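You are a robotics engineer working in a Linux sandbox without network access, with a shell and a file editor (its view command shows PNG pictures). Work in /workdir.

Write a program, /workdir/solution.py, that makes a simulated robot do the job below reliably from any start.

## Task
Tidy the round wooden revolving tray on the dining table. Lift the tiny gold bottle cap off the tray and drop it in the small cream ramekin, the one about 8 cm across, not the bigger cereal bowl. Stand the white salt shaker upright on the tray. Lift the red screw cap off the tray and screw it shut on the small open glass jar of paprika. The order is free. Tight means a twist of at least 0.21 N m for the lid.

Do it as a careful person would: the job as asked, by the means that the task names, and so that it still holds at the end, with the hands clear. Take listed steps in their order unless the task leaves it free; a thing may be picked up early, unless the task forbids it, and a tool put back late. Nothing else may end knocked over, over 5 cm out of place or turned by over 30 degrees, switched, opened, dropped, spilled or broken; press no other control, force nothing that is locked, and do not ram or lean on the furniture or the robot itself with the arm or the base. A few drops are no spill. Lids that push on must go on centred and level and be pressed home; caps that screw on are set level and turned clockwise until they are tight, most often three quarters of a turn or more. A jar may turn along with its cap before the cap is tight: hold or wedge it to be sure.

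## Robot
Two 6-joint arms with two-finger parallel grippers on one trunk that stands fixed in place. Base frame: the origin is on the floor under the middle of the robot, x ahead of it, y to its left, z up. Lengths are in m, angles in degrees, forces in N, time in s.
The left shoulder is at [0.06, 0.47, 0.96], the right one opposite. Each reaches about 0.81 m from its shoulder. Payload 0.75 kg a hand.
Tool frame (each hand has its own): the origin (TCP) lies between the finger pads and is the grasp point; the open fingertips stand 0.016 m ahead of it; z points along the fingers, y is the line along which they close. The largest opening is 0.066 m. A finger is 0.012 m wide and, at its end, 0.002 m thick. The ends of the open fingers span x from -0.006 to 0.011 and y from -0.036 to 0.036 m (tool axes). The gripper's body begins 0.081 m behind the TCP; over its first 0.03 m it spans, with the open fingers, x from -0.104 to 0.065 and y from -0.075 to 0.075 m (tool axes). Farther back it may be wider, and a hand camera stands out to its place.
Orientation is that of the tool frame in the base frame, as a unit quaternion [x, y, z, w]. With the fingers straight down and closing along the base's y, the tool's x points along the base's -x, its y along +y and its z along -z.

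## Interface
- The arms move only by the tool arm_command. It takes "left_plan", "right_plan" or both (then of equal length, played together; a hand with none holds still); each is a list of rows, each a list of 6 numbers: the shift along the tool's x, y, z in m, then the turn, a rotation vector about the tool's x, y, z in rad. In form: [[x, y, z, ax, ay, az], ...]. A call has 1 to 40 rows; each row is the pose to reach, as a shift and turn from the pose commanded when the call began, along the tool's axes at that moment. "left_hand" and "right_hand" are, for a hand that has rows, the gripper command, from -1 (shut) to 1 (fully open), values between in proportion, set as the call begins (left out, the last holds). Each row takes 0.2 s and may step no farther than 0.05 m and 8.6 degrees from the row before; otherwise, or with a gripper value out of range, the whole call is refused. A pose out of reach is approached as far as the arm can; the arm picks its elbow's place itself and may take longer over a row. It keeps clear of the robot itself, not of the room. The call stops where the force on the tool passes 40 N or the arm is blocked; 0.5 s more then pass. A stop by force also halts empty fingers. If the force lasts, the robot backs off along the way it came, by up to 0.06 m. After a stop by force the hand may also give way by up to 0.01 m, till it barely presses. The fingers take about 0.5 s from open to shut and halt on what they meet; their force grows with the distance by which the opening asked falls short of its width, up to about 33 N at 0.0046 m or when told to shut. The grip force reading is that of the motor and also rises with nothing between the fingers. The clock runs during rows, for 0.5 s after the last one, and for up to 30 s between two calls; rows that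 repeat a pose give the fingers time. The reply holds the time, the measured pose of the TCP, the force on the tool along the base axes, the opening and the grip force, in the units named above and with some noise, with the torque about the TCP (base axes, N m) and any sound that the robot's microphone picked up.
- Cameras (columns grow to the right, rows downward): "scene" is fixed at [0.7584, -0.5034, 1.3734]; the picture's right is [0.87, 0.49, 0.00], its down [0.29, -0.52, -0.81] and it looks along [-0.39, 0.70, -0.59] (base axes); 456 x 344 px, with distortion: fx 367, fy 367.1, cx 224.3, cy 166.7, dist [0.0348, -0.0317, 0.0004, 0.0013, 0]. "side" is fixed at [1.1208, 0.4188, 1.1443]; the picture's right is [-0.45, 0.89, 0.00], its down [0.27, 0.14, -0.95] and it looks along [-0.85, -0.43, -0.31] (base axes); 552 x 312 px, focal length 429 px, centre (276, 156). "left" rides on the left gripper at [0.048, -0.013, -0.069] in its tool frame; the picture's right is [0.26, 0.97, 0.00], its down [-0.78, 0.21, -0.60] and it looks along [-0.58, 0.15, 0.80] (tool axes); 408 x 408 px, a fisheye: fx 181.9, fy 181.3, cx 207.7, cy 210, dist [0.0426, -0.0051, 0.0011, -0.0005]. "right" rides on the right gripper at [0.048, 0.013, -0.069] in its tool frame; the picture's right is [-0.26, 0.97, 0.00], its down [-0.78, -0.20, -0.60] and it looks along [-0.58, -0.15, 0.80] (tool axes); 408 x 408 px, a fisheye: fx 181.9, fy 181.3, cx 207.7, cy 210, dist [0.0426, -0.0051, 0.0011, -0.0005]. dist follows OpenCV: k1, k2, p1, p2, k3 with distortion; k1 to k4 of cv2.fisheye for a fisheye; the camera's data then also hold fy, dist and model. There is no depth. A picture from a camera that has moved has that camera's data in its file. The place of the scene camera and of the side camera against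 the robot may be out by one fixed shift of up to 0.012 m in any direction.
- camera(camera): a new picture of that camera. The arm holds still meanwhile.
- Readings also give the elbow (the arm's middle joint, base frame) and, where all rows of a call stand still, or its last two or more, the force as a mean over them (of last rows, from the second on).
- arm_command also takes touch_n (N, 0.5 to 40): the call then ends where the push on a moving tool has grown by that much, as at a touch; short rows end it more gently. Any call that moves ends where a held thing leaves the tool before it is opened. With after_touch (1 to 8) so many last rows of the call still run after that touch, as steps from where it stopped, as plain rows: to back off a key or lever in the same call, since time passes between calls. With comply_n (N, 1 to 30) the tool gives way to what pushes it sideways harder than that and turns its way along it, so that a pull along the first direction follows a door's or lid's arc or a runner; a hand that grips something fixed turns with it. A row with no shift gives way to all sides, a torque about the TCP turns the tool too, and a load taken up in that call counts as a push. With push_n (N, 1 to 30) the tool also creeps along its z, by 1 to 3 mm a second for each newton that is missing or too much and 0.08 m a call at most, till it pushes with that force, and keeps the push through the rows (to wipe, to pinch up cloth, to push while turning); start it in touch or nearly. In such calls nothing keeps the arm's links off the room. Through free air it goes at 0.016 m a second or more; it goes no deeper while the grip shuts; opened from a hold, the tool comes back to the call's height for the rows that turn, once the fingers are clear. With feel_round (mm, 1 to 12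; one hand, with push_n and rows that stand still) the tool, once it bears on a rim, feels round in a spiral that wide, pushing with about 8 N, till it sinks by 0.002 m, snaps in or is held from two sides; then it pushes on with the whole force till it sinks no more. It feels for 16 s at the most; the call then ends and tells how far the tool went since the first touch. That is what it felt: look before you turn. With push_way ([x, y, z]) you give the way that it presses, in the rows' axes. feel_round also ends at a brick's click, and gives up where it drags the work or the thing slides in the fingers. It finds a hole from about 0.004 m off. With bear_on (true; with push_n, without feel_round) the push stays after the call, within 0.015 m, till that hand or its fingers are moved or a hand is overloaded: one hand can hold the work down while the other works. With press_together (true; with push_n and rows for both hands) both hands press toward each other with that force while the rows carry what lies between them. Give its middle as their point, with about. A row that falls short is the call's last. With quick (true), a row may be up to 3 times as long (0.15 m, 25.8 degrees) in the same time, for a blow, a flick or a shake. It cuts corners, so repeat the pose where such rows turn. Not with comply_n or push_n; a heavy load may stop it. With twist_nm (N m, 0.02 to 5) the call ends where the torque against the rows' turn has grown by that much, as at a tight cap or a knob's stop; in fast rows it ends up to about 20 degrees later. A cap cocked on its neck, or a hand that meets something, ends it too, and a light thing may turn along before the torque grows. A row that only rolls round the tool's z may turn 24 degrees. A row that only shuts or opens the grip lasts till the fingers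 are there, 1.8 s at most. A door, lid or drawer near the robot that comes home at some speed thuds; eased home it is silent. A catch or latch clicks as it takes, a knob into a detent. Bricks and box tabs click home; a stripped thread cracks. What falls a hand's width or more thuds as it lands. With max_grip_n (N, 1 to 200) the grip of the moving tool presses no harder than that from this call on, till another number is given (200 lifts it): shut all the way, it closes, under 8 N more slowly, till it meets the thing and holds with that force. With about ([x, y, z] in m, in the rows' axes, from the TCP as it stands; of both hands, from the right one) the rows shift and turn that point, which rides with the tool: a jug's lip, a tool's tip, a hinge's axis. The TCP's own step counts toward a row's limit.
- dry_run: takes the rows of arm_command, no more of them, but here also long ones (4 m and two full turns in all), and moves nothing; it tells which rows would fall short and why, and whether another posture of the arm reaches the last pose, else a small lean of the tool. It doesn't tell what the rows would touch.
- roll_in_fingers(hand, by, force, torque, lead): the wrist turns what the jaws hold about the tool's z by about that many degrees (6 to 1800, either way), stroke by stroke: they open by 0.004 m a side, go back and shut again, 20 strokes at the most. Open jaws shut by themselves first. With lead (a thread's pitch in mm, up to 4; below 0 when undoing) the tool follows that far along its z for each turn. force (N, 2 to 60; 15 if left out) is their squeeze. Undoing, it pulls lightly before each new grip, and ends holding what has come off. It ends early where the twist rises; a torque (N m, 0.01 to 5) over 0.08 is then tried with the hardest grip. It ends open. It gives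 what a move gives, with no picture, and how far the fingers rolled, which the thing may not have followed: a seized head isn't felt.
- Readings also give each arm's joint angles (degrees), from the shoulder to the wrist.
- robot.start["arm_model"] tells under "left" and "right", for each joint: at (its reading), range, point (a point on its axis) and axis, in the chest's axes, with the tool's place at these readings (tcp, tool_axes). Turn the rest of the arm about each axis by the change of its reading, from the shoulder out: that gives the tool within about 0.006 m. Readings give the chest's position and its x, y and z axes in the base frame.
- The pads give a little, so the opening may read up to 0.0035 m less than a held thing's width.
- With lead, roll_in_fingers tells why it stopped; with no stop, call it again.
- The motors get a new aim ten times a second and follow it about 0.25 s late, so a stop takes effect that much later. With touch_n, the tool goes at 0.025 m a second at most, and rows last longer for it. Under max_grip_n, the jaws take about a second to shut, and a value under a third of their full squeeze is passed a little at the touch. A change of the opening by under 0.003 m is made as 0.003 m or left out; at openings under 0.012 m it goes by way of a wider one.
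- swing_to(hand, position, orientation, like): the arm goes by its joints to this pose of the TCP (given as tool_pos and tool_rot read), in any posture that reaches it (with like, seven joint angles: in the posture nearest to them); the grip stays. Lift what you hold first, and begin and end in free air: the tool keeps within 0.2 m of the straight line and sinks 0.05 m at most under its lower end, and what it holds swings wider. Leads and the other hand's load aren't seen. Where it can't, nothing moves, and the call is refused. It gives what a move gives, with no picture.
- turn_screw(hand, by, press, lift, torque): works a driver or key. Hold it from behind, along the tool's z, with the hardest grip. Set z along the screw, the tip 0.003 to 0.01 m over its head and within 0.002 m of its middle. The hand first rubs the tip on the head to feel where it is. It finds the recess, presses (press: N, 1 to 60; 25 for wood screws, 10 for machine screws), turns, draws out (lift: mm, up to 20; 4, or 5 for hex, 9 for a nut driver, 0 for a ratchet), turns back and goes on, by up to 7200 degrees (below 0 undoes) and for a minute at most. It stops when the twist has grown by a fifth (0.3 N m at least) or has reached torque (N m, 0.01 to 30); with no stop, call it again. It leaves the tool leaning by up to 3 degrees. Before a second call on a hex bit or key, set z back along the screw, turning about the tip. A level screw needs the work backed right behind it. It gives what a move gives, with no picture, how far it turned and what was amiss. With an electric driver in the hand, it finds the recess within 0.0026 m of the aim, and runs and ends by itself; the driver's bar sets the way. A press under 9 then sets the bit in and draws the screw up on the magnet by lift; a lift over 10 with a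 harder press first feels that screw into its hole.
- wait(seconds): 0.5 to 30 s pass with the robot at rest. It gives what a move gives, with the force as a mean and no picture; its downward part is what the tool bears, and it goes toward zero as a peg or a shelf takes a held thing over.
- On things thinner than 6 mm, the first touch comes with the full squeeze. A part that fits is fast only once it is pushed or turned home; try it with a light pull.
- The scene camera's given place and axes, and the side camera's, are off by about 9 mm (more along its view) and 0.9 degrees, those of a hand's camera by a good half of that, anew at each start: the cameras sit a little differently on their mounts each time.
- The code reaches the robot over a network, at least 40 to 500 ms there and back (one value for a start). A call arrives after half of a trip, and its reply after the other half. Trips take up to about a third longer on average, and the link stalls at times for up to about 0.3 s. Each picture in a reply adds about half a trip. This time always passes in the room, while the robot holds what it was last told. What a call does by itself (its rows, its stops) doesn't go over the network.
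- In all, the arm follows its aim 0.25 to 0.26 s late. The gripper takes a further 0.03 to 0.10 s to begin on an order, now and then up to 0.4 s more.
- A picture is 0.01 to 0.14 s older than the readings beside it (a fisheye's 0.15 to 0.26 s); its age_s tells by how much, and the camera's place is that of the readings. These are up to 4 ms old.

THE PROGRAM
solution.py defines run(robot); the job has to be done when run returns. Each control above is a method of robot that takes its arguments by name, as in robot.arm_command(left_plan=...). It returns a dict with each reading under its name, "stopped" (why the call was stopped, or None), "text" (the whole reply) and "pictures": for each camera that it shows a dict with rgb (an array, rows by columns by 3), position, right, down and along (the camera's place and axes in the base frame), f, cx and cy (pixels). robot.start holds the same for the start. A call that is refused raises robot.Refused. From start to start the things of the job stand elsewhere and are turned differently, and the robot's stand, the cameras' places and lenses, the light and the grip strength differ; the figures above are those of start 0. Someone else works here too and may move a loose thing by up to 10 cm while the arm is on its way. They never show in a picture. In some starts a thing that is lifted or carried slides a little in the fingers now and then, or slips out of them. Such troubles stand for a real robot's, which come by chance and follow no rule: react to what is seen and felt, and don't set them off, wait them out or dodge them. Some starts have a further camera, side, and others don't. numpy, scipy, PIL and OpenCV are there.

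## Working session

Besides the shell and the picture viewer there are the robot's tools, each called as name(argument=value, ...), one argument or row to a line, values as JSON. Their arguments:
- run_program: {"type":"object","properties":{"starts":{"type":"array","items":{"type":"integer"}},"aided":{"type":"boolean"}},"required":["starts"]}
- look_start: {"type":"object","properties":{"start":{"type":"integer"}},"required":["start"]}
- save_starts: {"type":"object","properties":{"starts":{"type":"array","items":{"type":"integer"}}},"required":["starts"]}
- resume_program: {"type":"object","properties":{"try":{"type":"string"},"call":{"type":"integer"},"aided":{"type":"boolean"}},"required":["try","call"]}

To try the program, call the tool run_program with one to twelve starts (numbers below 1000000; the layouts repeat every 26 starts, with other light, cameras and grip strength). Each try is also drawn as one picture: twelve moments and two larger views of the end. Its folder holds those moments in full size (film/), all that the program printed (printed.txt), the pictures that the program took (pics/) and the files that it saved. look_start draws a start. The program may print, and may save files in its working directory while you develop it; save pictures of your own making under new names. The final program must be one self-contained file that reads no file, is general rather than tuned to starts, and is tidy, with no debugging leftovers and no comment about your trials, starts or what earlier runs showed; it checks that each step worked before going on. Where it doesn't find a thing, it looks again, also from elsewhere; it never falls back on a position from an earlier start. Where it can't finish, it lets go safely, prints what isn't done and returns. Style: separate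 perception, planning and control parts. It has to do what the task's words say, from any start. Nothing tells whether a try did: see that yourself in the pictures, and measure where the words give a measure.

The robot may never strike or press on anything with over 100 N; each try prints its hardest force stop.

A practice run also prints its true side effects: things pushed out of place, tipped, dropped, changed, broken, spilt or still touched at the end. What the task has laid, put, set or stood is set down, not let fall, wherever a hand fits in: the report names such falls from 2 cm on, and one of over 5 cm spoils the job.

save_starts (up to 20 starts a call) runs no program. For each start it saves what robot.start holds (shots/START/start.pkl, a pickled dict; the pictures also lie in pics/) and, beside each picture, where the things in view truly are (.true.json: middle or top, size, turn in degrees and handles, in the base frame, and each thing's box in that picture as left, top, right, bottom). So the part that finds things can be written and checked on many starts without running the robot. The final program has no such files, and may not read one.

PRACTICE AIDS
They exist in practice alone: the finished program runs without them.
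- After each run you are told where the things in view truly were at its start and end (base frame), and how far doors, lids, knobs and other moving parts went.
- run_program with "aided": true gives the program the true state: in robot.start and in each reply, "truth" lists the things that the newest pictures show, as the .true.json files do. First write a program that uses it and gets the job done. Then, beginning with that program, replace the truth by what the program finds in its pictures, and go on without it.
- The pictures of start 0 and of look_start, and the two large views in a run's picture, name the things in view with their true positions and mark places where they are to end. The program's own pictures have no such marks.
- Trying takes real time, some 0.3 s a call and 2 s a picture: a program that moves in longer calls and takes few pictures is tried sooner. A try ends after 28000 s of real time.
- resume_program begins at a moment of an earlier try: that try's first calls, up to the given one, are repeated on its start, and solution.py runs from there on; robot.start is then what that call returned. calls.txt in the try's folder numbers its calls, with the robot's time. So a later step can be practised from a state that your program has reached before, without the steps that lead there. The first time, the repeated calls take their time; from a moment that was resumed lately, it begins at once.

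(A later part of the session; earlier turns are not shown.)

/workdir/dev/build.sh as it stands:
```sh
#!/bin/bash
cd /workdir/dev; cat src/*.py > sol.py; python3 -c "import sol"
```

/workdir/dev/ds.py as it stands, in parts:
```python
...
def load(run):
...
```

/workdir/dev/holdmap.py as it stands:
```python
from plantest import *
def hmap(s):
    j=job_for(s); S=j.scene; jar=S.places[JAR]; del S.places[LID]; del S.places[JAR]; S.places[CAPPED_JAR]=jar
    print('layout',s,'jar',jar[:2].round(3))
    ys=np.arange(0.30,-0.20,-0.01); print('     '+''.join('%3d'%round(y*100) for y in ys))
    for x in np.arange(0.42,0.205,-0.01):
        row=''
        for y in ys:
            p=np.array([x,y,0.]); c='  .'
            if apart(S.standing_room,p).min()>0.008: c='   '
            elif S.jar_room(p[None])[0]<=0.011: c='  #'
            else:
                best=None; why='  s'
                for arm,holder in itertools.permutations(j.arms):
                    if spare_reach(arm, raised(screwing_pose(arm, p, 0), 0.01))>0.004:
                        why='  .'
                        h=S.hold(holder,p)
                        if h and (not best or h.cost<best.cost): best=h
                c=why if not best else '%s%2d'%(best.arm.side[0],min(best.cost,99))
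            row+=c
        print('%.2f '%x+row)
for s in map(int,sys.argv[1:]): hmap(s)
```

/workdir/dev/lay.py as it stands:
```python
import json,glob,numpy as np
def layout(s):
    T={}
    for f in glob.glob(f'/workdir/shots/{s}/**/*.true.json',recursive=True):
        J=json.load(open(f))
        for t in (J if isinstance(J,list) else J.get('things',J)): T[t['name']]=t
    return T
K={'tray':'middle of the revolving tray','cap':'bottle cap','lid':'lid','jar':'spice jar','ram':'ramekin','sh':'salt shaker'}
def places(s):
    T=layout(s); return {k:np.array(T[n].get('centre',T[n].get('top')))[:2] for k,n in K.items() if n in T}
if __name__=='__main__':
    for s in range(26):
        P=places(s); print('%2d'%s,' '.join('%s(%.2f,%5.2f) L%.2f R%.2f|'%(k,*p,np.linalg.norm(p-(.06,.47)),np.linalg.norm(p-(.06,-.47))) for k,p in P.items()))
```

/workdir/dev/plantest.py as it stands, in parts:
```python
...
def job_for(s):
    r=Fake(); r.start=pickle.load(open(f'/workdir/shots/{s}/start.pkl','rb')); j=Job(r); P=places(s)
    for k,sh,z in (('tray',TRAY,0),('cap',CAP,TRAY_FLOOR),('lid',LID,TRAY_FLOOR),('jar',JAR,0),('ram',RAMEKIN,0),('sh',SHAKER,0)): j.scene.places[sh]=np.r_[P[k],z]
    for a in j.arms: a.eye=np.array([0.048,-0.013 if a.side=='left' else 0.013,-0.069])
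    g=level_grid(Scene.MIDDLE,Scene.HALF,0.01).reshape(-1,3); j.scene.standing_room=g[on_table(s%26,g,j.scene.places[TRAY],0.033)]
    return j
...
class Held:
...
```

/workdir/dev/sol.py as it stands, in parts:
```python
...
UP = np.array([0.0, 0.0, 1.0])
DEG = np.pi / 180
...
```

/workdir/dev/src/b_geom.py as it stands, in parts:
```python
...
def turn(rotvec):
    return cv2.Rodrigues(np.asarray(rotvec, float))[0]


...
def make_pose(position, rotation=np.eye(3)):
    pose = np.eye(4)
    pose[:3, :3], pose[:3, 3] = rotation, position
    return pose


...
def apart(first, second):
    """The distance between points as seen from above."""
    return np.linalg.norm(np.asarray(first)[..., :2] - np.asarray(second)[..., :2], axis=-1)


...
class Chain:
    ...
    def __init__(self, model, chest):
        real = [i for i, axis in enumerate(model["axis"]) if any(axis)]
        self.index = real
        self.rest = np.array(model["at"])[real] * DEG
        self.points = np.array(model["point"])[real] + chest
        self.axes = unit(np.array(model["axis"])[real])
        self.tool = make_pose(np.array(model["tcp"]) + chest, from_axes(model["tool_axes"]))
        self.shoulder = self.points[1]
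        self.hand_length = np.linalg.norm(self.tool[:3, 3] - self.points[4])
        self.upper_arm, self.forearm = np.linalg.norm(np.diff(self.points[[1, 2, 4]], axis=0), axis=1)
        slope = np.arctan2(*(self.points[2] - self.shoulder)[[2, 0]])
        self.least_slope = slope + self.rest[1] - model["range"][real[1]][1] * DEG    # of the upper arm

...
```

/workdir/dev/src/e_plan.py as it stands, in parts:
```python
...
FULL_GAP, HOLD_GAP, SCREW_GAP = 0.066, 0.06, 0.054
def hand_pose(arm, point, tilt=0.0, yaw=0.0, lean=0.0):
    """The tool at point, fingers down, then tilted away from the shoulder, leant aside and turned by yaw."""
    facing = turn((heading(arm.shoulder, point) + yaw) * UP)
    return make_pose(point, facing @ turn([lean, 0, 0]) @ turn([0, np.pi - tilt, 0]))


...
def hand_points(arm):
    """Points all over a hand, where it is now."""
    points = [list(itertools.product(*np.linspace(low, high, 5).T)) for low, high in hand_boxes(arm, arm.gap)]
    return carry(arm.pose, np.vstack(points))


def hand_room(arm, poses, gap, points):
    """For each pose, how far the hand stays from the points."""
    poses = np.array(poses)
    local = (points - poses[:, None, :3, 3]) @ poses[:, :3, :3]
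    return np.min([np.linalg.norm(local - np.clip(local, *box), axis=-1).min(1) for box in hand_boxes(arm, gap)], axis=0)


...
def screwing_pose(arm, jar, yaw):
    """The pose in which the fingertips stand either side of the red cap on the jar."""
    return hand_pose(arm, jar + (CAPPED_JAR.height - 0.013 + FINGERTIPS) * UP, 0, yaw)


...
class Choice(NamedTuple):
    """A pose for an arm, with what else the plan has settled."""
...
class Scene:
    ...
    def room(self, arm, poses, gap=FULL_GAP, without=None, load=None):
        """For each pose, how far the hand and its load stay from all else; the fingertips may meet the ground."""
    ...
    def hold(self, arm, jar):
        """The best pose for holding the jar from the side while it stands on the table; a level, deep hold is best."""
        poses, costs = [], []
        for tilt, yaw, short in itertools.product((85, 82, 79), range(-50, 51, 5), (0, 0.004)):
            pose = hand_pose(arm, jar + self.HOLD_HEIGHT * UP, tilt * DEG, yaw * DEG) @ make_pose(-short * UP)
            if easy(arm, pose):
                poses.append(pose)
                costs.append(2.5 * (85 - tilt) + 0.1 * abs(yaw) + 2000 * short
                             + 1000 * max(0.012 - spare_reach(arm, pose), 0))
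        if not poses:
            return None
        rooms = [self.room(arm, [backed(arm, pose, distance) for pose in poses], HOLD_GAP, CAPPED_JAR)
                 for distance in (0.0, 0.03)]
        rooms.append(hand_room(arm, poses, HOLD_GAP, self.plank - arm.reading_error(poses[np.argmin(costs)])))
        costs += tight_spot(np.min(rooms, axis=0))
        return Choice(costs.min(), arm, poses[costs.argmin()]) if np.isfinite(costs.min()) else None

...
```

```bash
cd /workdir/dev; python3 - <<'E'
import re
p='src/b_geom.py'; s=open(p).read()
s=s.replace("""        slope = np.arctan2(*(self.points[2] - self.shoulder)[[2, 0]])
""","""        elbow = self.points[2] - self.shoulder
        slope = np.arctan2(elbow[2], elbow @ np.cross(self.axes[1], UP))
""")
open(p,'w').write(s)
E
./build.sh; python3 - <<'E'
import sys; sys.path.insert(0,'/workdir/dev')
from plantest import *
for s in range(0,26,3):
    j=job_for(s); print(s,[round(a.chain.least_slope/DEG,1) for a in j.arms],[ (a.chain.rest/DEG).round(0)[:2] for a in j.arms])
E
python3 holdmap.py 2 0 | cut -c1-120
```

```text
0 [np.float64(8.8), np.float64(8.8)] [array([49.,  2.]), array([55., 31.])]
3 [np.float64(8.8), np.float64(8.8)] [array([65., 43.]), array([ 25., -10.])]
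6 [np.float64(8.8), np.float64(8.8)] [array([58., 48.]), array([15.,  1.])]
9 [np.float64(8.8), np.float64(8.8)] [array([20., -9.]), array([-23.,   5.])]
12 [np.float64(8.8), np.float64(8.8)] [array([20., -5.]), array([57., 44.])]
15 [np.float64(8.8), np.float64(8.8)] [array([ 20., -21.]), array([-18.,   4.])]
18 [np.float64(8.8), np.float64(8.8)] [array([15.,  8.]), array([54., 25.])]
21 [np.float64(8.8), np.float64(8.8)] [array([ -1., -15.]), array([64., 46.])]
24 [np.float64(8.8), np.float64(8.8)] [array([17., -0.]), array([57., 42.])]
layout 2 jar [0.23 0.33]
      30 29 28 27 26 25 24 23 22 21 20 19 18 17 16 15 14 13 12 11 10  9  8  7  6  5  4  3  2  1  0 -1 -2 -3 -4 -5 -6 -7 
0.42   #  #  #  #  #  #  #  #  #  #  #  #  #  #  #  #  #  #  #  #  #  #  #  #  #  #  #  #  #  #  #  #                   
0.41   #  #  #  #  #  #  #  #  #  #  #  #  #  #  #  #  #  #  #  #  #  #  #  #  #  #  #  #  #  #  #                      
0.40   #  #  #  #  #  #  #  #  #  #  #  #  #  #  #  #  #  #  #  #  #  #  #  #  #  #  #  #  #  #                         
0.39   #  #  #  #  #  #  #  #  #  #  #  #  #  #  #  #  #  #  #  #  #  #  #  #  #  #  #  #  #                            
0.38   #  #  #  #  #  #  #  #  #  #  #  #  #  #  #  #  #  #  #  #  #  #  #  #  #  #  #  #                               
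0.37   #  #  #  #  #  #  #  #  #  #  #  #  #  #  #  #  #  #  #  #  #  #  #  #  #  #  #                                  
0.36   #  .  .  #  #  #  #  #  #  #  #  #  #  #  #  #  #  #  #  #  #  #  #  #  #  #                                     
0.35   #  .  .  .  .  #  #  #  #  #  #  #  #  #  #  #  #  #  #  #  #  #  #  #  #                                        
0.34   .  .  .  .  .  .  #  #  #  #  #  #  #  #  #  #  #  #  #  #  #  #  #  #                                           
0.33   .  .  .  .  .  .  .r37  #  #  #  #  #  #  #  #  #  #  #  #  #  #  #                                              
0.32   .  .  .  .  .  .r44r34r28r25  #  #  #  #  #  #  #  #  #  #  #  #                                                 
0.31   .  .  .  .  .  .r39r30r26r24r24r24r24  #  #  #  #  #  #  #  #                                                    
0.30   .  .  .  .  .r45r29r26r26r24r24r24r23r24r24r24r24r22r13r10                                                       
0.29   .  .  .  .  .r42r24r18r13r16r20r20r22r20r18r19r21r14r 7                                                          
0.28   .  .  .  .  .r37r23r14r 9r10r11r12r13r14r15r13r 9r 7                                                             
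0.27   .  .  .  .  .r55r20r13r 9r 7r 7r 7r 7r 7r 7r 7r 7                                                                
0.26   .  .  .  .  .r55r28r17r11r 7r 7r 7r 8r 8r 8r 8                                                                   
0.25   .  .  .  .  .  .r50r30r18r12r10r 8r 8r 8r 8                                                                      
0.24   .  .  .  .  .  .r61r41r28r18r13r11r 9r 9                                                                         
0.23   .  .  .  .  .  .  .r65r44r32r23r17r14                                                                            
0.22   .  .  .  .  .  .  .  .  .r52r46r40                                                                               
0.21   #  #  #  #  #  #  #  #  #  #  #                                                                                  
layout 0 jar [0.38 0.09]
      30 29 28 27 26 25 24 23 22 21 20 19 18 17 16 15 14 13 12 11 10  9  8  7  6  5  4  3  2  1  0 -1 -2 -3 -4 -5 -6 -7 
0.42   .  .  .  .  .  .  .  .  .  .  .r38r31r27  #  #  #  #  #  #  #  #  #  #  #  #  #  #  #  #  #  #                   
0.41   .  .  .  .  .  .  .  .  .  .r43r34r29r26r24  #  #  #  #  #  #  #  #  #  #  #  #  #  #  #  #                      
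0.40   #  #  #  .  .  .  .  .  .  .r25r17r15r14r13r12r14  #  #  #  #  #  #  #  #  #  #  #  #  #                         
0.39   #  #  #  #  .  .  .  .  .r32r17r10r 8r 6r 6r 7r 7r10r12r10  #  #  #  #  #  #  #  #  #                            
0.38   #  #  #  #  #  .  .  .  .r24r13r 7r 5r 5r 5r 6r 6r 6r 6r 6r 6r 6r 6r 6r 6r 5r 5r 5                               
0.37   #  #  #  #  #  #  .  .r32r17r10r 7r 5r 5r 5r 5r 5r 5r 5r 5r 5r 5r 5r 5r 5r 5r 5                                  
0.36   #  #  #  #  #  #  .  .r25r14r 7r 5r 5r 5r 5r 5r 5r 5r 5r 5r 5r 5r 5r 5r 5r 5                                     
0.35   #  #  #  #  #  #  #r34r18r11r 7r 5r 5r 5r 5r 5r 5r 5r 5r 5r 5r 5r 5r 5r 5                                        
0.34   #  #  #  #  #  #  #r26r15r 8r 5r 5r 5r 5r 5r 5r 5r 5r 5r 5r 5r 5r 5r 5                                           
0.33   #  #  #  #  #  #  #r23r12r 7r 5r 5r 5r 5r 5r 5r 5r 5r 5r 5r 5r 5r 5                                              
0.32   #  #  #  #  #  #  #r17r 9r 6r 5r 5r 5r 5r 5r 5r 5r 5r 5r 6r 6r 6                                                 
0.31   #  #  #  #  #  #  #r14r 7r 5r 5r 5r 5r 5r 5r 6r 6r 6r 6r 6r 6                                                    
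0.30   #  #  #  #  #  #r24r13r 8r 6r 6r 6r 6r 6r 6r 6r 6r 6r 6r 6                                                       
0.29   #  #  #  #  #  #r24r13r 8r 6r 6r 6r 6r 6r 6r 6r 6r 6r 6                                                          
0.28   #  #  #  #  #r38r23r15r 9r 7r 7r 7r 7r 7r 7r 7r 7r 7                                                             
0.27   #  #  #  #  .r55r20r13r 9r 7r 7r 7r 7r 7r 7r 7r 7                                                                
0.26   #  .  .  .  .r55r28r18r11r 7r 7r 7r 8r 8r 8r 8                                                                   
0.25   .  .  .  .  .  .r51r30r18r12r10r 8r 8r 8r 8                                                                      
0.24   .  .  .  .  .  .r61r42r28r19r13r11r 9r 9                                                                         
0.23   .  .  .  .  .  .  .r65r44r32r23r17r14                                                                            
0.22   .  .  .  .  .  .  .  .  .r57r46r40                                                                               
0.21   #  #  #  #  #  #  #  #  #  #  #                                                                                  
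```

```bash
cd /workdir/dev; sed -i 's/itertools.product((85, 82, 79), range/itertools.product((85, 82), range/' src/e_plan.py; ./build.sh; (python3 plantest.py lj $(seq 0 12) > /tmp/p1.txt 2>&1 & python3 plantest.py lj $(seq 13 25) > /tmp/p2.txt 2>&1; wait); cat /tmp/p1.txt /tmp/p2.txt
```

```text
 0 lid l t 6 y  -0 c25|seat l t 6 y  -0 c25|ov 0|hold r t85 y -10 c 8|room 10 q2 55.2 sp52|stroke  150   50 1s
 1 lid r t 9 y  -0 c28|seat r t 9 y   0 c28|ov 61|hold r t85 y   5 c 6|room 10 q2 49.8 sp71|stroke  160   80 1s
 2 lid l t 0 y  -0 c19|seat l t 0 y  -0 c19|ov 0|hold r t85 y  15 c32|room 10 q2 64.9 sp16|stroke  160   90|(0.27 0.21) 131mm l t 0 y  15 c 1 10s
 3 lid r t 0 y  -0 c19|seat r t 0 y  -0 c19|ov 0|hold l t85 y  -0 c 6|room 10 q2 50.2 sp70|stroke  -70 -160 1s
 4 lid l t 0 y  -0 c19|seat l t 0 y  -0 c19|ov 0|hold r t85 y  -0 c 6|room 10 q2 57.5 sp43|stroke  160   70 1s
 5 lid l t 9 y   0 c28|seat l t 9 y  -0 c28|ov 0|hold r t82 y  -0 c 8|room 14 q2 65.5 sp14|stroke  160  110 1s
 6 lid r t21 y  -0 c40|seat r t21 y  -0 c40|ov 71|hold l t85 y  25 c28|room 10 q2 55.5 sp51|stroke  -30 -130|(0.42 -0.04)  84mm r t18 y  -0 c18 5s
 7 lid l t 0 y  -0 c19|seat l t 0 y  -0 c19|ov 0|hold r t85 y  20 c 8|room 10 q2 63.9 sp20|stroke  160  100 1s
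 8 lid l t 0 y  -0 c19|seat l t 0 y  -0 c19|ov 0|hold r t85 y  25 c 8|room 10 q2 61.5 sp29|stroke  160 -160 1s
 9 lid l t 0 y  -0 c19|seat l t 0 y  -0 c19|ov 0|hold r t85 y  10 c25|room 10 q2 65.2 sp15|stroke  160   80|(0.29 0.21)  62mm l t 0 y  -0 c 0 7s
10 lid l t 0 y  -0 c19|seat l t 0 y  -0 c19|ov 0|hold r t85 y  30 c54|room  4 q2 61.8 sp27|stroke  160 -160|(0.24 0.17) 152mm l t 0 y  15 c 1 7s
11 lid l t 0 y  -0 c19|seat l t 0 y  -0 c19|ov 0|hold r t85 y   5 c30|room 10 q2 65.2 sp15|stroke  160   70|(0.30 0.21) 123mm l t 0 y  -0 c 0 6s
12 lid l t 0 y  -0 c19|seat l t 0 y  -0 c19|ov 0|hold r t85 y  15 c22|room 10 q2 65.0 sp16|stroke  160   90|(0.27 0.21)  31mm l t 0 y  -0 c 0 6s
13 lid r t24 y  -0 c43|seat r t24 y  -0 c43|ov 71|hold r t85 y -10 c 7|room 10 q2 55.1 sp52|stroke  140   50 1s
14 lid l t 9 y  -0 c28|seat l t 9 y  -0 c28|ov 0|hold r t85 y  -0 c 6|room 10 q2 54.0 sp56|stroke  160   70 1s
15 lid l t 0 y  -0 c19|seat l t 0 y  -0 c19|ov 0|hold r t85 y  20 c38|room  4 q2 69.1 sp 1|stroke  160  100 4s
16 lid r t 0 y  -0 c19|seat r t 0 y  -0 c19|ov 6|hold r t82 y  10 c16|room  9 q2 44.2 sp92|stroke  160   90 5s
17 lid l t 9 y   0 c28|seat l t 9 y  -0 c28|ov 0|hold r t85 y  10 c 7|room 10 q2 61.8 sp27|stroke  160   80 1s
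18 lid l t 6 y  -0 c25|seat l t 6 y  -0 c25|ov 0|hold r t82 y  -0 c13|room 14 q2 67.6 sp 6|stroke  160  110 1s
19 lid r t18 y  -0 c37|seat r t18 y   0 c37|ov 71|hold r t85 y -20 c25|room 10 q2 58.6 sp39|stroke  130   40|(0.41 0.09)  56mm l t 0 y  -0 c 0 10s
20 lid l t 0 y  -0 c19|seat l t 0 y  -0 c19|ov 0|hold r t85 y  25 c35|room  9 q2 65.2 sp15|stroke  160 -160|(0.25 0.20) 122mm l t 0 y  20 c 1 8s
21 lid l t 0 y  -0 c19|seat l t 0 y  -0 c19|ov 0|hold r t85 y  15 c47|room  4 q2 65.0 sp16|stroke  160   90|(0.27 0.21)  89mm l t 0 y  -0 c 0 4s
22 lid l t 0 y  -0 c19|seat l t 0 y  -0 c19|ov 0|hold r t85 y  25 c44|room  9 q2 63.5 sp21|stroke  160 -160|(0.25 0.19) 187mm l t 0 y  -0 c 0 12s
23 lid l t 0 y  -0 c19|seat l t 0 y  -0 c19|ov 0|hold r t82 y  40 c42|room 11 q2 65.9 sp12|stroke -140 -160|(0.23 0.18) 149mm l t 0 y  30 c 2 9s
24 lid l t 0 y  -0 c19|seat l t 0 y  -0 c19|ov 0|hold r t85 y  20 c26|room  4 q2 61.5 sp29|stroke  160  100 4s
25 lid l t 0 y  -0 c19|seat l t 0 y  -0 c19|ov 0|hold r t85 y  10 c19|room  6 q2 57.7 sp42|stroke  160   90 4s
```

```bash
cd /workdir/dev; cat > h3.py <<'E'
from plantest import *
for s,p,tilt,yaw in ((0,(0.383,0.087),85,-10),(5,(0.339,0.206),82,0),(7,(0.266,0.197),85,20),(8,(0.256,0.174),85,25),(23,(0.23,0.18),82,40)):
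    j=job_for(s); p=np.r_[p,0]; holder=j.arms[1]; arm=j.arms[0]
    c=Choice(0,holder,hand_pose(holder,p+0.067*UP,tilt*DEG,yaw*DEG)); yaws=np.arange(160,-161,-10)*DEG
    pts=hand_points(Held(c)); room=hand_room(arm,[screwing_pose(arm,p,y) for y in yaws],SCREW_GAP,pts[pts[:,2]>0.12])
    print(s,(room*1000).round().astype(int).tolist())
E
python3 h3.py; grep -h screwing_stroke /workdir/runs/02[3-6]*/trace.txt | sed 's/.*->//' ; grep -n -A12 'def screwing_stroke' src_026/e_plan.py
```

```text
0 [13, 20, 32, 34, 27, 24, 23, 19, 18, 19, 21, 20, 13, 11, 12, 13, 11, 12, 12, 18, 28, 16, 14, 13, 13, 13, 14, 16, 27, 19, 12, 11, 11]
5 [16, 27, 28, 21, 18, 16, 13, 12, 13, 16, 14, 6, 5, 5, 5, 4, 4, 5, 14, 20, 10, 7, 7, 7, 7, 7, 11, 23, 12, 6, 5, 4, 5]
7 [25, 23, 21, 19, 19, 21, 24, 15, 12, 11, 12, 11, 10, 11, 14, 25, 20, 13, 13, 13, 13, 13, 14, 22, 23, 13, 11, 11, 12, 11, 11, 12, 16]
8 [23, 21, 19, 18, 20, 24, 16, 12, 11, 12, 12, 11, 11, 14, 24, 22, 14, 13, 13, 13, 13, 14, 21, 25, 14, 11, 10, 12, 12, 11, 12, 15, 26]
23 [13, 13, 14, 18, 9, 5, 4, 4, 4, 4, 4, 7, 19, 15, 8, 7, 7, 7, 7, 7, 15, 19, 7, 4, 4, 4, 4, 4, 5, 9, 21, 29, 24]
 (1.571 0.349)
 (2.793 1.745)
 (2.793 -2.793)
 (2.793 1.396)
 (-0.524 -2.269)
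145:def screwing_stroke(arm, jar, holder):
146-    """The first and last yaw of a long clockwise roll over the jar that keeps clear of the holding hand."""
147-    yaws = np.arange(160, -161, -10) * DEG
148-    points = hand_points(holder)
149-    room = hand_room(arm, [screwing_pose(arm, jar, yaw) for yaw in yaws], SCREW_GAP, points[points[:, 2] > 0.12])
150-    first, last = max(itertools.combinations(range(len(yaws)), 2),
151-                      key=lambda ends: np.sqrt(ends[1] - ends[0]) * (min(room[ends[0]:ends[1] + 1].min(), 0.02) - 0.005))
152-    return yaws[first], yaws[last]
153-
154-
155-class Load(NamedTuple):
156-    """A thing in the hand."""
157-
```

```bash
cd /workdir/dev; python3 - <<'E'
p='src/e_plan.py'; s=open(p).read()
old=s[s.index("    first, last = max(itertools.combinations(range(len(yaws)), 2),"):s.index("    return yaws[first], yaws[last]")]
new="""    spans = [(first, last) for first, last in itertools.combinations(range(len(yaws)), 2) if last - first >= 6]
    first, last = max(spans, key=lambda span: np.ptp(span) ** 0.5 * (min(0.02, *room[span[0]:span[1] + 1]) - 0.004))
"""
s=s.replace(old,new)
open(p,'w').write(s)
E
./build.sh; (python3 plantest.py cs $(seq 0 12) > /tmp/p1.txt 2>&1 & python3 plantest.py cs $(seq 13 25) > /tmp/p2.txt 2>&1; wait); cat /tmp/p1.txt /tmp/p2.txt
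```

```text
 0 cap l t36 y  -0 c38|drop l t 0 y  -0 c33 z36|sh r t42 y  40 c65 o30 1s
 1 cap r t 0 y  -0 c 0|drop r t72 y  15 c135 z68|sh r t 0 y  -0 c 0 o0 1s
 2 cap l t 0 y  -0 c 0|drop l t 0 y  -0 c33 z36|sh r t36 y  -0 c46 o55 1s
 3 cap r t 0 y  -0 c 0|drop r t36 y  -0 c75 z52|sh r t 0 y  -0 c 0 o0 1s
 4 cap l t15 y  60 c18|drop l t 0 y  -0 c33 z36|sh r t36 y  -0 c46 o55 1s
 5 cap l t33 y  -0 c33|drop l t 0 y  -0 c32 z36|sh r t33 y  40 c45 o55 1s
 6 cap r t 0 y  -0 c 0|drop r t24 y  -0 c60 z44|sh r t 0 y  -0 c 0 o0 1s
 7 cap l t 9 y   0 c 9|drop l t 0 y  -0 c33 z36|sh r t36 y  -0 c46 o55 1s
 8 cap l t12 y  -0 c12|drop l t 0 y  -0 c32 z36|sh r t36 y  -0 c46 o55 1s
 9 cap l t 3 y  -0 c 3|drop l t 0 y  -0 c32 z36|sh r t36 y  -0 c46 o55 2s
10 cap l t 0 y  -0 c 0|drop l t 0 y  -0 c32 z36|sh r t45 y -30 c56 o55 2s
11 cap l t 0 y  -0 c 0|drop l t 0 y  -0 c33 z36|sh r t63 y  15 c94 o55 1s
12 cap l t24 y  -0 c24|drop l t 0 y  -0 c33 z36|sh r t36 y  45 c48 o55 1s
13 cap r t 0 y  -0 c 0|drop r t36 y  -0 c75 z52|sh r t 0 y  -0 c 0 o0 2s
14 cap l t18 y  -0 c18|drop l t 0 y  -0 c32 z36|sh r t36 y  -0 c46 o55 1s
15 cap l t 0 y  -0 c 0|drop l t 0 y  -0 c33 z36|sh l t39 y  -0 c41 o0 1s
16 cap r t 0 y  -0 c 0|drop r t12 y  10 c45 z44|sh r t 0 y  -0 c 0 o0 1s
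17 cap NONE|drop l t 0 y  -0 c33 z36|sh r t42 y  50 c50 o30 1s
18 cap l t24 y  -0 c24|drop l t 0 y  -0 c33 z36|sh r t33 y  -0 c43 o55 1s
19 cap r t 0 y  -0 c 0|drop r t54 y  -5 c106 z68|sh r t 0 y  40 c 2 o0 2s
20 cap l t 6 y   0 c 6|drop l t 0 y  -0 c33 z36|sh r t39 y -20 c50 o55 1s
21 cap l t 0 y  -0 c 0|drop l t 0 y  -0 c32 z36|sh l t33 y  -0 c34 o0 2s
22 cap l t15 y  -0 c15|drop l t 0 y  25 c34 z36|sh r t39 y -15 c50 o55 2s
23 cap l t 0 y -70 c 4|drop l t 0 y  -0 c33 z36|sh r t39 y   0 c49 o55 2s
24 cap l t 9 y  -0 c 9|drop l t 0 y  -0 c32 z36|sh r t39 y  -0 c49 o55 1s
25 cap l t 0 y  -0 c 0|drop l t 0 y  -0 c33 z36|sh r t36 y  -0 c46 o55 2s
```

run_program(
  starts=[10,22,1,17],
  aided=true,
)

```text
start 10: the program ran to its end; ended at 449 s after 315 calls; force stops 0; side effects: salt shaker tipped; ramekin was pushed out of place; picture: runs/027_start10/film.png
truly, at the start (base frame, m): bottle cap middle [0.414, 0.113, 0.78], turned -63.0 degrees; ramekin middle [0.337, 0.393, 0.77], turned 47.0 degrees; salt shaker middle [0.542, -0.068, 0.791], turned -60.0 degrees; middle of the revolving tray top [0.436, 0.201, 0.777], turned 45.0 degrees; spice jar middle [0.285, 0.315, 0.8], turned -52.0 degrees; lid middle [0.351, 0.215, 0.786], turned 45.0 degrees; revolving tray top middle [0.436, 0.201, 0.772], turned to -0.0 degrees (shut 0.0, open 360.0); blue dish cloth middle [0.621, 0.438, 0.751], its own corners [[0.843, 0.448, 0.751], [0.619, 0.652, 0.752], [0.41, 0.432, 0.751], [0.633, 0.228, 0.751]], 100% lying open
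truly, at the end (base frame, m): bottle cap middle [0.333, 0.433, 0.759], turned 11.0 degrees; ramekin middle [0.332, 0.435, 0.77], turned 95.0 degrees; salt shaker middle [0.411, 0.141, 0.795], turned -23.0 degrees; middle of the revolving tray top [0.422, 0.245, 0.777], turned 19.0 degrees; spice jar middle [0.26, 0.347, 0.8], turned 3.0 degrees; lid middle [0.26, 0.347, 0.845], turned -161.0 degrees; revolving tray top middle [0.422, 0.245, 0.772], turned to -22.9 degrees (shut 0.0, open 360.0)
truly, parts that move: revolving tray top turns from 0 (shut) to 360 (open) degrees: -0 at the start, -23.1 to 7.9 on the way, -22.9 at the end
[238] T: the salt shaker does not stand on the tray
[253] T: the fingers missed the salt shaker
[268] T: the fingers missed the salt shaker
[283] T: the fingers missed the salt shaker
[298] T: the fingers missed the salt shaker
[313] T: the fingers missed the salt shaker
Not done: the salt shaker does not stand on the tray, because the fingers missed the salt shaker.
calls 316 pics 69 time 449

start 22: the program ran to its end; ended at 368 s after 245 calls; force stops 0; side effects: none; picture: runs/027_start22/film.png
truly, at the start (base frame, m): bottle cap middle [0.541, 0.077, 0.78], turned 121.0 degrees; ramekin middle [0.228, 0.326, 0.77], turned 147.0 degrees; salt shaker middle [0.573, -0.142, 0.791], turned 13.0 degrees; middle of the revolving tray top [0.484, 0.153, 0.777], turned 45.0 degrees; spice jar middle [0.341, 0.353, 0.8], turned 4.0 degrees; lid middle [0.399, 0.167, 0.786], turned 45.0 degrees; revolving tray top middle [0.484, 0.153, 0.772], turned to -0.0 degrees (shut 0.0, open 360.0); blue dish cloth middle [0.621, 0.438, 0.751], its own corners [[0.843, 0.448, 0.751], [0.62, 0.652, 0.752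], [0.41, 0.432, 0.751], [0.633, 0.227, 0.751]], 100% lying open
truly, at the end (base frame, m): bottle cap middle [0.23, 0.328, 0.759], turned 111.0 degrees; ramekin middle [0.228, 0.326, 0.77], turned 147.0 degrees; salt shaker middle [0.454, 0.106, 0.818], turned 61.0 degrees; middle of the revolving tray top [0.484, 0.153, 0.777], turned 50.0 degrees; spice jar middle [0.343, 0.352, 0.8], turned 3.0 degrees; lid middle [0.343, 0.352, 0.845], turned 158.0 degrees
truly, parts that move: revolving tray top turns from 0 (shut) to 360 (open) degrees: -0 at the start, -0 to 5 on the way, 4.7 at the end
calls 246 pics 49 time 368

start 1: the program ran to its end; ended at 759 s after 539 calls; force stops 0; side effects: none; picture: runs/027_start1/film.png
truly, at the start (base frame, m): bottle cap middle [0.479, -0.226, 0.78], turned 80.0 degrees; ramekin middle [0.593, 0.075, 0.77], turned -78.0 degrees; salt shaker middle [0.425, -0.412, 0.791], turned -17.0 degrees; middle of the revolving tray top [0.45, -0.194, 0.777], turned 0.0 degrees; spice jar middle [0.318, 0.059, 0.8], turned 132.0 degrees; lid middle [0.4, -0.124, 0.786], turned 0.0 degrees; revolving tray top middle [0.45, -0.194, 0.772], turned to -0.0 degrees (shut 0.0, open 360.0)
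truly, at the end (base frame, m): bottle cap middle [0.593, 0.074, 0.759], turned 105.0 degrees; ramekin middle [0.593, 0.075, 0.77], turned -78.0 degrees; salt shaker middle [0.451, -0.195, 0.818], turned 9.0 degrees; middle of the revolving tray top [0.45, -0.194, 0.777], turned -1.0 degrees; spice jar middle [0.316, 0.058, 0.8], turned 131.0 degrees; mug middle [0.413, -0.696, 0.796], turned -160.0 degrees; revolving tray top middle [0.45, -0.194, 0.772], turned to -1.0 degrees (shut 0.0, open 360.0)
truly, parts that move: revolving tray top turns from 0 (shut) to 360 (open) degrees: -0 at the start, -1.5 to 0.4 on the way, -1 at the end
[249] T: the red cap does not go over the jar's neck
calls 540 pics 73 time 759

start 17: the program ran to its end; ended at 392 s after 278 calls; force stops 0; side effects: none; picture: runs/027_start17/film.png
truly, at the start (base frame, m): bottle cap middle [0.615, -0.065, 0.78], turned 32.0 degrees; ramekin middle [0.344, 0.356, 0.77], turned -169.0 degrees; salt shaker middle [0.626, -0.145, 0.791], turned 140.0 degrees; middle of the revolving tray top [0.589, 0.047, 0.777], turned 45.0 degrees; spice jar middle [0.29, 0.188, 0.8], turned 37.0 degrees; lid middle [0.504, 0.061, 0.786], turned 45.0 degrees; revolving tray top middle [0.589, 0.047, 0.772], turned to -0.0 degrees (shut 0.0, open 360.0)
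truly, at the end (base frame, m): bottle cap middle [0.34, 0.354, 0.759], turned 89.0 degrees; ramekin middle [0.344, 0.356, 0.77], turned -169.0 degrees; salt shaker middle [0.567, 0.021, 0.818], turned 104.0 degrees; middle of the revolving tray top [0.589, 0.047, 0.777], turned 45.0 degrees; spice jar middle [0.291, 0.187, 0.8], turned 36.0 degrees; lid middle [0.291, 0.187, 0.845], turned 132.0 degrees
truly, parts that move: revolving tray top turns from 0 (shut) to 360 (open) degrees: -0 at the start, -0.2 to 0.3 on the way, -0.2 at the end
calls 279 pics 49 time 392
```

```bash
cd /workdir/dev; cat tr.sh tl.py; grep -n -v '^ *\[' ../runs/027_start10/trace.txt | sed -n 1,140p | cut -c1-150
```

```text
#!/bin/bash
# tr.sh run first last : the trace between two calls
awk -v a=$2 -v b=$3 '{ if (match($0,/\[[0-9]+ [0-9.]+s\]/)) n=substr($0,RSTART+1,RLENGTH)+0; if (n>=a && n<=b) print }' /workdir/runs/$1/trace.txt | grep -v "> park\|cam {" | sed -E "s/^ +//; s/ +/ /g; s/\[ /[/g; s/'(left|right)_hand'/h/" | cut -c1-${4:-130}
import pickle,sys,numpy as np
D=pickle.load(open(f'/workdir/runs/{sys.argv[1]}/log.pkl','rb'))
names=sys.argv[2:]
last={}
for i,(n,kw,r) in enumerate(D['log']):
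    for t in r.get('truth') or []:
        if any(x in t['name'] for x in names):
            p=np.array(t.get('centre',t.get('top')))*1000; k=t['name']; tu=t.get('turn',t.get('turned',t.get('turn_deg')))
            if k not in last or np.linalg.norm(p-last[k][0])>1.5 or (tu is not None and abs(tu-last[k][1])>3):
                print(i,'%.0fs'%r.get('time',0),k,p.round(1),tu); last[k]=(p,tu)
1:> survey()
2: > survey_shots()
40: = survey_shots -> .
41: = fit() -> 4721
42: = best_place(tray) -> ([440. 200.   0.] 0.470) err [ 4. -1.]
43: = best_place(red cap) -> ([354. 216.  27.] 0.766) err [3. 1.]
44: = best_place(bottle cap) -> ([416. 114.  27.] 0.573) err [2. 1.]
45: = best_place(ramekin) -> ([340. 394.   0.] 0.800) err [3. 1.]
46: = best_place(salt shaker) -> ([546. -68.   0.] 0.558) err [4. 0.]
47: = best_place(jar) -> ([288. 312.   0.] 0.468) err [ 3. -3.]
48:> close_jar()
49: > seat_lid()
50:  > fetch(red cap 39)
51:   > pick(red cap)
52:    > approach(red cap)
56:     = best_place(red cap) -> ([351. 216.  27.] 0.765) err [0. 1.]
60:     = best_place(red cap) -> ([351. 216.  27.] 0.667) err [0. 1.]
61:    = approach -> Choice(19 left t0 y-0)
62:    > straddle_flat(left red cap P[351. 216.  43.])
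73:     = best_place(red cap) -> ([354. 212.  27.] 0.777) err [ 3. -2.]
74:     = pinpoint(red cap [354. 212.  27.]) -> [352.8 212.4  27. ]
80:   = pick -> Choice(19 left t0 y-0)
81:  = fetch -> Choice(19 left t0 y-0)
82:  > aim_at_mouth(left)
87:   = best_place(jar) -> ([287. 316.   0.] 0.639) err [2. 1.]
88:   = jar_axis([287. 316.   0.]) -> [286.2 315.3   0. ]
89:   = lid_from_above(P[334.3 295.6 111.3]) -> P[332.2 296.9 111.9]
90:  = aim_at_mouth -> ([286.2 315.3   0. ] P[286.2 315.2 117.3])
107: > hold_jar()
108:  = station(12) -> Choice(54 right t85 y35)
109:  > shift_jar([240. 180.   0.])
110:   > pick(capped jar)
111:    > approach(capped jar)
115:     = best_place(capped jar) -> ([287.2 315.3   0. ] 0.764) err [2.2 1.3]
116:    = approach -> Choice(1 left t0 y15)
117:    > straddle_tall(left capped jar P[287.2 315.3  66. ])
127:   = pick -> Choice(1 left t0 y15)
130:   > land(left P[240.6 179.5  65.5])
136:  = station(20) -> Choice(28 right t85 y35)
137:  > flank_jar(Choice(28 right t85 y35))
145:   = lid_from_beside([241.9 179.6  89.5]) -> [-1.5 -0.5 -0.5]
148:   = lid_from_beside([241.9 179.6  89.5]) -> [ 2.5 -4.  -2.5]
153:  = flank_jar -> True
156: = hold_jar -> right
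157: > screw(left right)
158:  = screwing_stroke(left [241.9 179.6   0. ] right) -> (2.793 -2.793)
162:  > grip_lid_on_jar(left 2.793)
185: > let_go()
199:> restore_jar()
200: > shift_jar([286.2 315.3   0. ])
201:  > pick(capped jar)
202:   > approach(capped jar)
206:    = best_place(capped jar) -> ([238.9 182.6   0. ] 0.703) err [0.9 1.6]
207:   = approach -> Choice(2 left t0 y35)
208:   > straddle_tall(left capped jar P[238.9 182.6  66. ])
218:  = pick -> Choice(2 left t0 y35)
221:  > land(left P[285.4 315.8  65.5])
228: > stands(capped jar [286.2 315.3   0. ] 0.030)
229:  > look_round(capped jar)
233:   = best_place(capped jar) -> ([282.7 315.5   0. ] 0.761) err [-1.3  0.5]
234:  = look_round -> True
235: = stands -> True
236:> drop_cap()
237: > fetch(bottle cap 42)
238:  > pick(bottle cap)
239:   > approach(bottle cap)
242:    = best_place(bottle cap) -> ([428. 109.  27.] 0.725) err [ 2. -2.]
246:    = best_place(bottle cap) -> ([424. 112.  27.] 0.695) err [-2.  1.]
247:   = approach -> Choice(0 left t0 y0)
248:   > straddle_flat(left bottle cap P[424. 112.  43.])
259:    = best_place(bottle cap) -> ([429. 109.  27.] 0.723) err [ 3. -1.]
260:    = pinpoint(bottle cap [429. 109.  27.]) -> [426.2 109.8  27. ]
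268:  = pick -> Choice(0 left t0 y0)
269: = fetch -> Choice(0 left t0 y0)
274: = best_place(ramekin) -> ([337. 392.   0.] 0.703) err [ 0. -1.]
281: > cap_in_ramekin()
282:  > search(ramekin)
283:   > look_round(ramekin)
287:    = best_place(ramekin) -> ([339. 394.   0.] 0.446) err [2. 1.]
288:   = look_round -> True
290:  = gold_share([339. 394.   0.]) -> 0.107
291: = cap_in_ramekin -> True
292:> turn_tray_back()
293:> stand_shaker()
294: > fetch(salt shaker 72)
295:  > pick(salt shaker)
296:   > approach(salt shaker)
301:    = best_place(salt shaker) -> ([547. -66.   0.] 0.736) err [5. 2.]
302:   = approach -> Choice(56 right t45 y-30)
303:   > straddle_tall(right salt shaker P[545.6 -66.2  59.4])
313:  = pick -> Choice(56 right t45 y-30)
314: = fetch -> Choice(56 right t45 y-30)
315: > set_down(right [415.3 156.5  27. ])
320:  > land(right P[414.6 155.3  87.3])
329: > stands(salt shaker [440. 200.  27.] 0.066)
330:  > look_round(salt shaker)
335:   = best_place(salt shaker) -> ([399. 128.  27.] 0.564) err [-12. -13.]
336:  = look_round -> True
337: = stands -> False
338:TROUBLE in stand_shaker(): the salt shaker does not stand on the tray
339:> let_go()
342:> stand_shaker()
343: > fetch(salt shaker 72)
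344:  > pick(salt shaker)
345:   > approach(salt shaker)
348:    = best_place(salt shaker) -> ([396. 124.  27.] 0.544) err [-15. -17.]
349:   = approach -> Choice(0 left t0 y1)
350:   > straddle_tall(left salt shaker P[396. 124.  87.])
362:  TROUBLE in pick(salt shaker): the fingers missed the salt shaker
363:> let_go()
366:> stand_shaker()
367: > fetch(salt shaker 72)
368:  > pick(salt shaker)
369:   > approach(salt shaker)
372:    = best_place(salt shaker) -> ([396. 123.  27.] 0.537) err [-15. -18.]
373:   = approach -> Choice(0 left t0 y0)
374:   > straddle_tall(left salt shaker P[396. 123.  87.])
386:  TROUBLE in pick(salt shaker): the fingers missed the salt shaker
387:> let_go()
390:> stand_shaker()
391: > fetch(salt shaker 72)
392:  > pick(salt shaker)
393:   > approach(salt shaker)
396:    = best_place(salt shaker) -> ([396. 123.  27.] 0.521) err [-15. -18.]
397:   = approach -> Choice(0 left t0 y-0)
398:   > straddle_tall(left salt shaker P[396. 123.  87.])
410:  TROUBLE in pick(salt shaker): the fingers missed the salt shaker
411:> let_go()
414:> stand_shaker()
415: > fetch(salt shaker 72)
416:  > pick(salt shaker)
417:   > approach(salt shaker)
420:    = best_place(salt shaker) -> ([396. 123.  27.] 0.547) err [-15. -18.]
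421:   = approach -> Choice(0 left t0 y-0)
422:   > straddle_tall(left salt shaker P[396. 123.  87.])
434:  TROUBLE in pick(salt shaker): the fingers missed the salt shaker
435:> let_go()
438:> stand_shaker()
439: > fetch(salt shaker 72)
440:  > pick(salt shaker)
```

View /workdir/runs/027_start10/film.png

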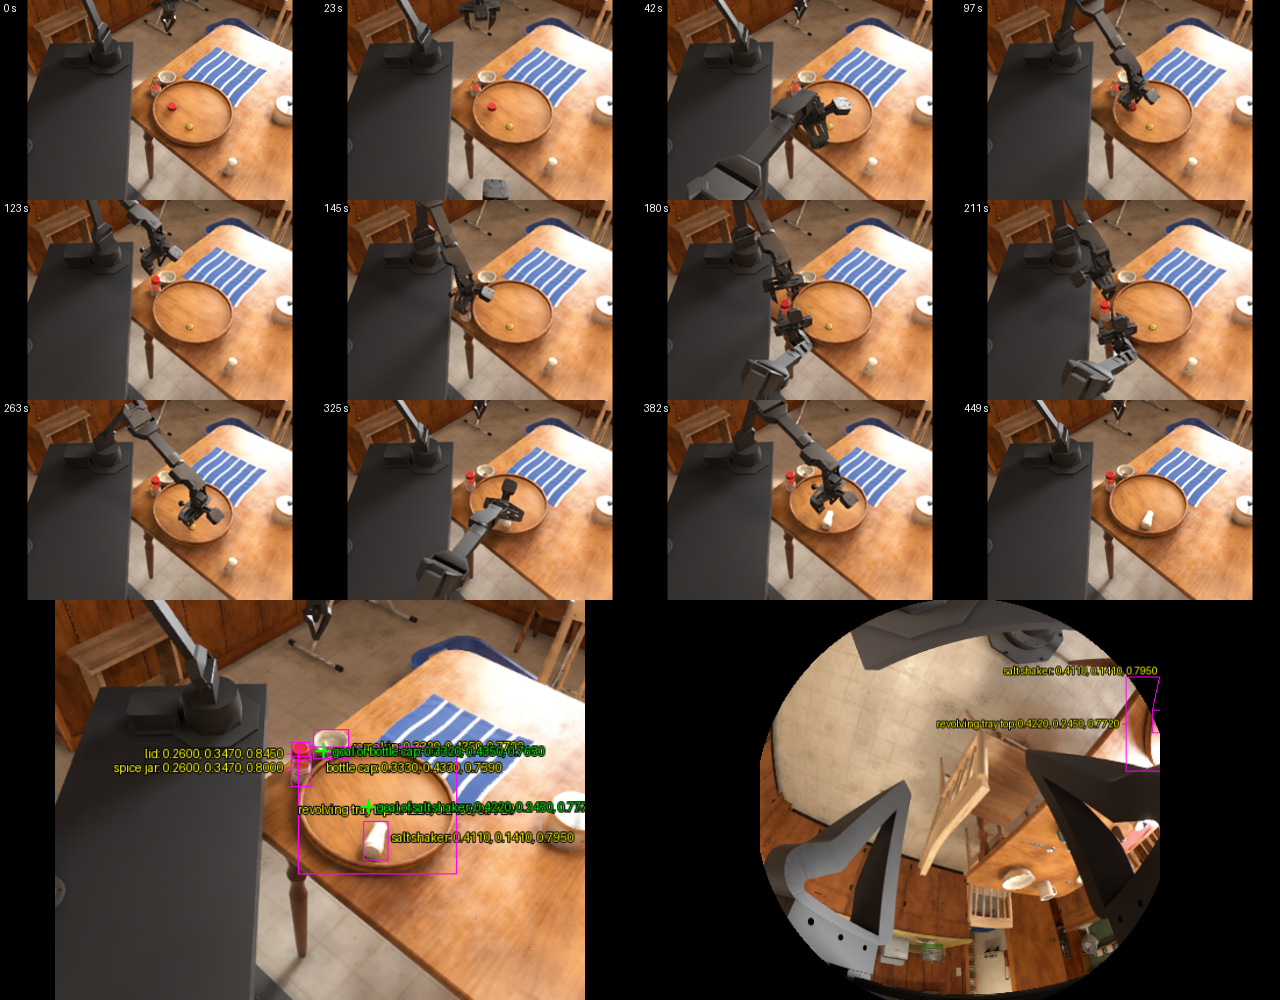

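```bash
cd /workdir/dev; ./tr.sh 027_start10 212 238 170; python3 tl.py 027_start10 "middle of" salt ramekin "spice" | tail -40; ls ../runs/027_start10/ ../runs/027_start10/film
```

```text
[212 306.6s] arm16 r p[543.6 -67.2 172.5] t42 y-30 l0 F[-16 -18 0] T-0.04 g66.1 
= best_place(salt shaker) -> ([547. -66. 0.] 0.736) err [5. 2.]
= approach -> Choice(56 right t45 y-30)
> straddle_tall(right salt shaker P[545.6 -66.2 59.4])
[214 308.7s] arm6 r p[515.6 -72.5 111.2] t45 y-32 l0 F[4 4 5] T-0.06 g66.1 
[216 310.2s] arm4 r p[526.6 -69.2 93.9] t45 y-31 l0 F[-13 -13 4] T-0.08 g66.1 
[218 311.5s] arm3 r p[534.2 -66.5 75.7] t45 y-31 l0 F[-12 -14 6] T-0.07 g66.1 
[220 312.8s] arm3 r p[541. -67. 65.9] t45 y-31 l0 F[-13 -14 6] T-0.10 g66.1 
[221 314.0s] arm3 r p[546. -65.5 59.7] t45 y-30 l0 F[-13 -15 5] T0.04 g66.1 
[222 315.7s] arm2 {h: -1.0} r p[547. -65.1 60.3] t45 y-30 l1 F[-10 -12 5] T0.06 g29.7 
= pick -> Choice(56 right t45 y-30)
= fetch -> Choice(56 right t45 y-30)
> set_down(right [415.3 156.5 27. ])
[223 316.9s] arm3 r p[547.3 -65.3 74.1] t45 y-30 l1 F[11 13 -11] T0.08 g29.7 
[224 320.7s] arm16 r p[413.8 153.2 101.1] t44 y-0 l-0 F[-15 -31 1] T0.08 g28.6 
[225 321.9s] arm3 r p[414.1 153.2 102.1] t44 y0 l-0 F[0 -2 -9] T0.10 g28.6 
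[226 323.1s] arm3 r p[415.2 155. 98.4] t45 y-1 l0 F[-7 -16 2] T-0.02 g28.6 
> land(right P[414.6 155.3 87.3])
[227 324.0s] arm2 r p[415.6 156.7 99.5] t45 y-0 l0 F[1 3 4] T0.09 g28.6 
[228 325.0s] arm2 r p[414.4 157.1 97.2] t45 y0 l0 F[1 3 4] T0.04 g28.6 
[229 326.0s] arm2 r p[414.3 157. 95.5] t45 y0 l0 F[4 7 5] T-0.00 g28.6 
[230 326.9s] arm2 r p[414.2 157.3 92.4] t46 y0 l0 F[3 7 5] T0.01 g28.6 
[231 327.9s] arm2 r p[414.6 157.6 91.7] t46 y0 l0 F[2 3 6] T-0.02 g28.6 
[232 328.7s] arm1 r p[415.6 157.4 91.2] t46 y0 l-0 F[2 3 -4] T-0.06 g28.6 
[233 329.8s] arm2 {h: 1.0} r p[415.5 157.6 91.4] t46 y0 l-0 F[0 0 -4] T0.10 g65.7 
[234 331.6s] arm6 r p[402.7 132.7 147.6] t47 y0 l-0 F[15 26 -3] T0.02 g65.7 
> stands(salt shaker [440. 200. 27.] 0.066)
> look_round(salt shaker)
[235 336.5s] arm21 r p[307.5 -467.4 339.3] t3 y-1 l0 F[13 2 7] T0.06 g65.7 
[236 339.6s] arm12 l p[416.3 160.6 200.3] t-1 y-0 l0 F[-13 11 -3] T-0.05 g65.5 
[237 340.8s] arm3 l p[415.9 158.1 198.2] t-0 y0 l0 F[13 -9 1] T0.02 g65.5 
= best_place(salt shaker) -> ([399. 128. 27.] 0.564) err [-12. -13.]
= look_round -> True
= stands -> False
TROUBLE in stand_shaker(): the salt shaker does not stand on the tray
> let_go()
0 0s ramekin [337. 393. 770.] None
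0 0s salt shaker [542. -68. 791.] None
0 0s middle of the revolving tray [436. 201. 777.] None
0 0s spice jar [285. 315. 800.] None
92 142s spice jar [236. 182. 800.] None
93 143s spice jar [237. 180. 800.] None
114 177s spice jar [239. 181. 801.] None
163 238s spice jar [237. 182. 805.] None
164 243s spice jar [284. 316. 807.] None
165 244s spice jar [284. 315. 803.] None
166 245s spice jar [284. 315. 801.] None
223 317s salt shaker [542. -67. 805.] None
224 321s ramekin [332. 435. 770.] None
224 321s salt shaker [406. 132. 819.] None
224 321s middle of the revolving tray [422. 245. 777.] None
224 321s spice jar [260. 347. 800.] None
226 323s salt shaker [407. 134. 816.] None
227 324s salt shaker [407. 136. 817.] None
228 325s salt shaker [406. 136. 814.] None
230 327s salt shaker [407. 136. 810.] None
233 330s salt shaker [411. 141. 795.] None
../runs/027_start10/:
calls.txt
film
film.png
log.pkl
pics
printed.txt
solution.py
trace.txt

../runs/027_start10/film:
00_0s.png
01_23s.png
02_42s.png
03_97s.png
04_123s.png
05_145s.png
06_180s.png
07_211s.png
08_263s.png
09_325s.png
10_382s.png
11_449s.png
```

```bash
cd /workdir/dev; python3 - <<'E'
from ds import *
D=pickle.load(open('/workdir/runs/027_start10/log.pkl','rb')); L=D['log']
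n,kw,r=L[224]; p=L[223][2]
P=make_pose(p['right_tool_pos'],Rotation.from_quat(p['right_tool_rot']).as_matrix())
for row in kw['right_plan']:
    q=P@make_pose(row[:3],turn(row[3:])); print(((q[:3,3]-P[:3,3])*1000).round(0), round(1000*apart(q[:3,3]-P[:3,3]+(0.547,-0.065,0),(0.436,0.201,0))))
print(r['text'][:900])
print((np.array(r['right_tool_pos'])-p['right_tool_pos'])*1000)
E
```

```text
[ -2.   1. -12.] 287
[-15.  26. -24.] 259
[-18.  47.  15.] 238
[-21.  54.  24.] 230
[-29.  69.  42.] 214
[-41.  82.  16.] 196
[-50.  98.  15.] 179
[-60. 114.  15.] 161
[-75. 137.  15.] 134
[-86. 151.  14.] 118
[-97. 167.   5.] 100
[-109.  180.    4.] 86
[-122.  195.    3.] 72
[-135.  209.    3.] 62
[-141.  216.    3.] 58
[-141.  216.    3.] 58
time: 320.7
left_tool_pos: [0.3066, 0.4698, 1.0816]
left_tool_rot: [-0.01, 1.0, -0.005, 0.005]
left_force: [5.2, -0.4, -1.0]
left_torque: [-0.06, -0.14, -0.02]
left_finger_gap: 0.0655
left_grasp_force: 0.1
left_joint angles: [-0.4, -21.6, 0.0, 107.7, 0.5, 93.3, 0.8]
left_elbow: [0.0049, 0.4703, 1.261]
right_tool_pos: [0.4073, 0.1562, 0.8514]
right_tool_rot: [-0.479, 0.79, 0.182, 0.335]
right_force: [-15.2, -30.6, 0.8]
right_torque: [0.32, -0.27, 0.04]
right_finger_gap: 0.0286
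right_grasp_force: 33.2
right_joint angles: [61.3, 57.7, 0.0, 47.3, -2.0, 30.2, 0.1]
right_elbow: [0.197, -0.22, 1.07]
right joints allow a turn about the tool's z of: [170.0, -170.0]
chest position: [0.0001, 0.0001, 0.9598]
chest axes: [[1.0, 0.0, 0.0], [0.0, 1.0, 0.0], [0.0, 0.0, 1.0]]
[-136.3  214.4   25.7]
```

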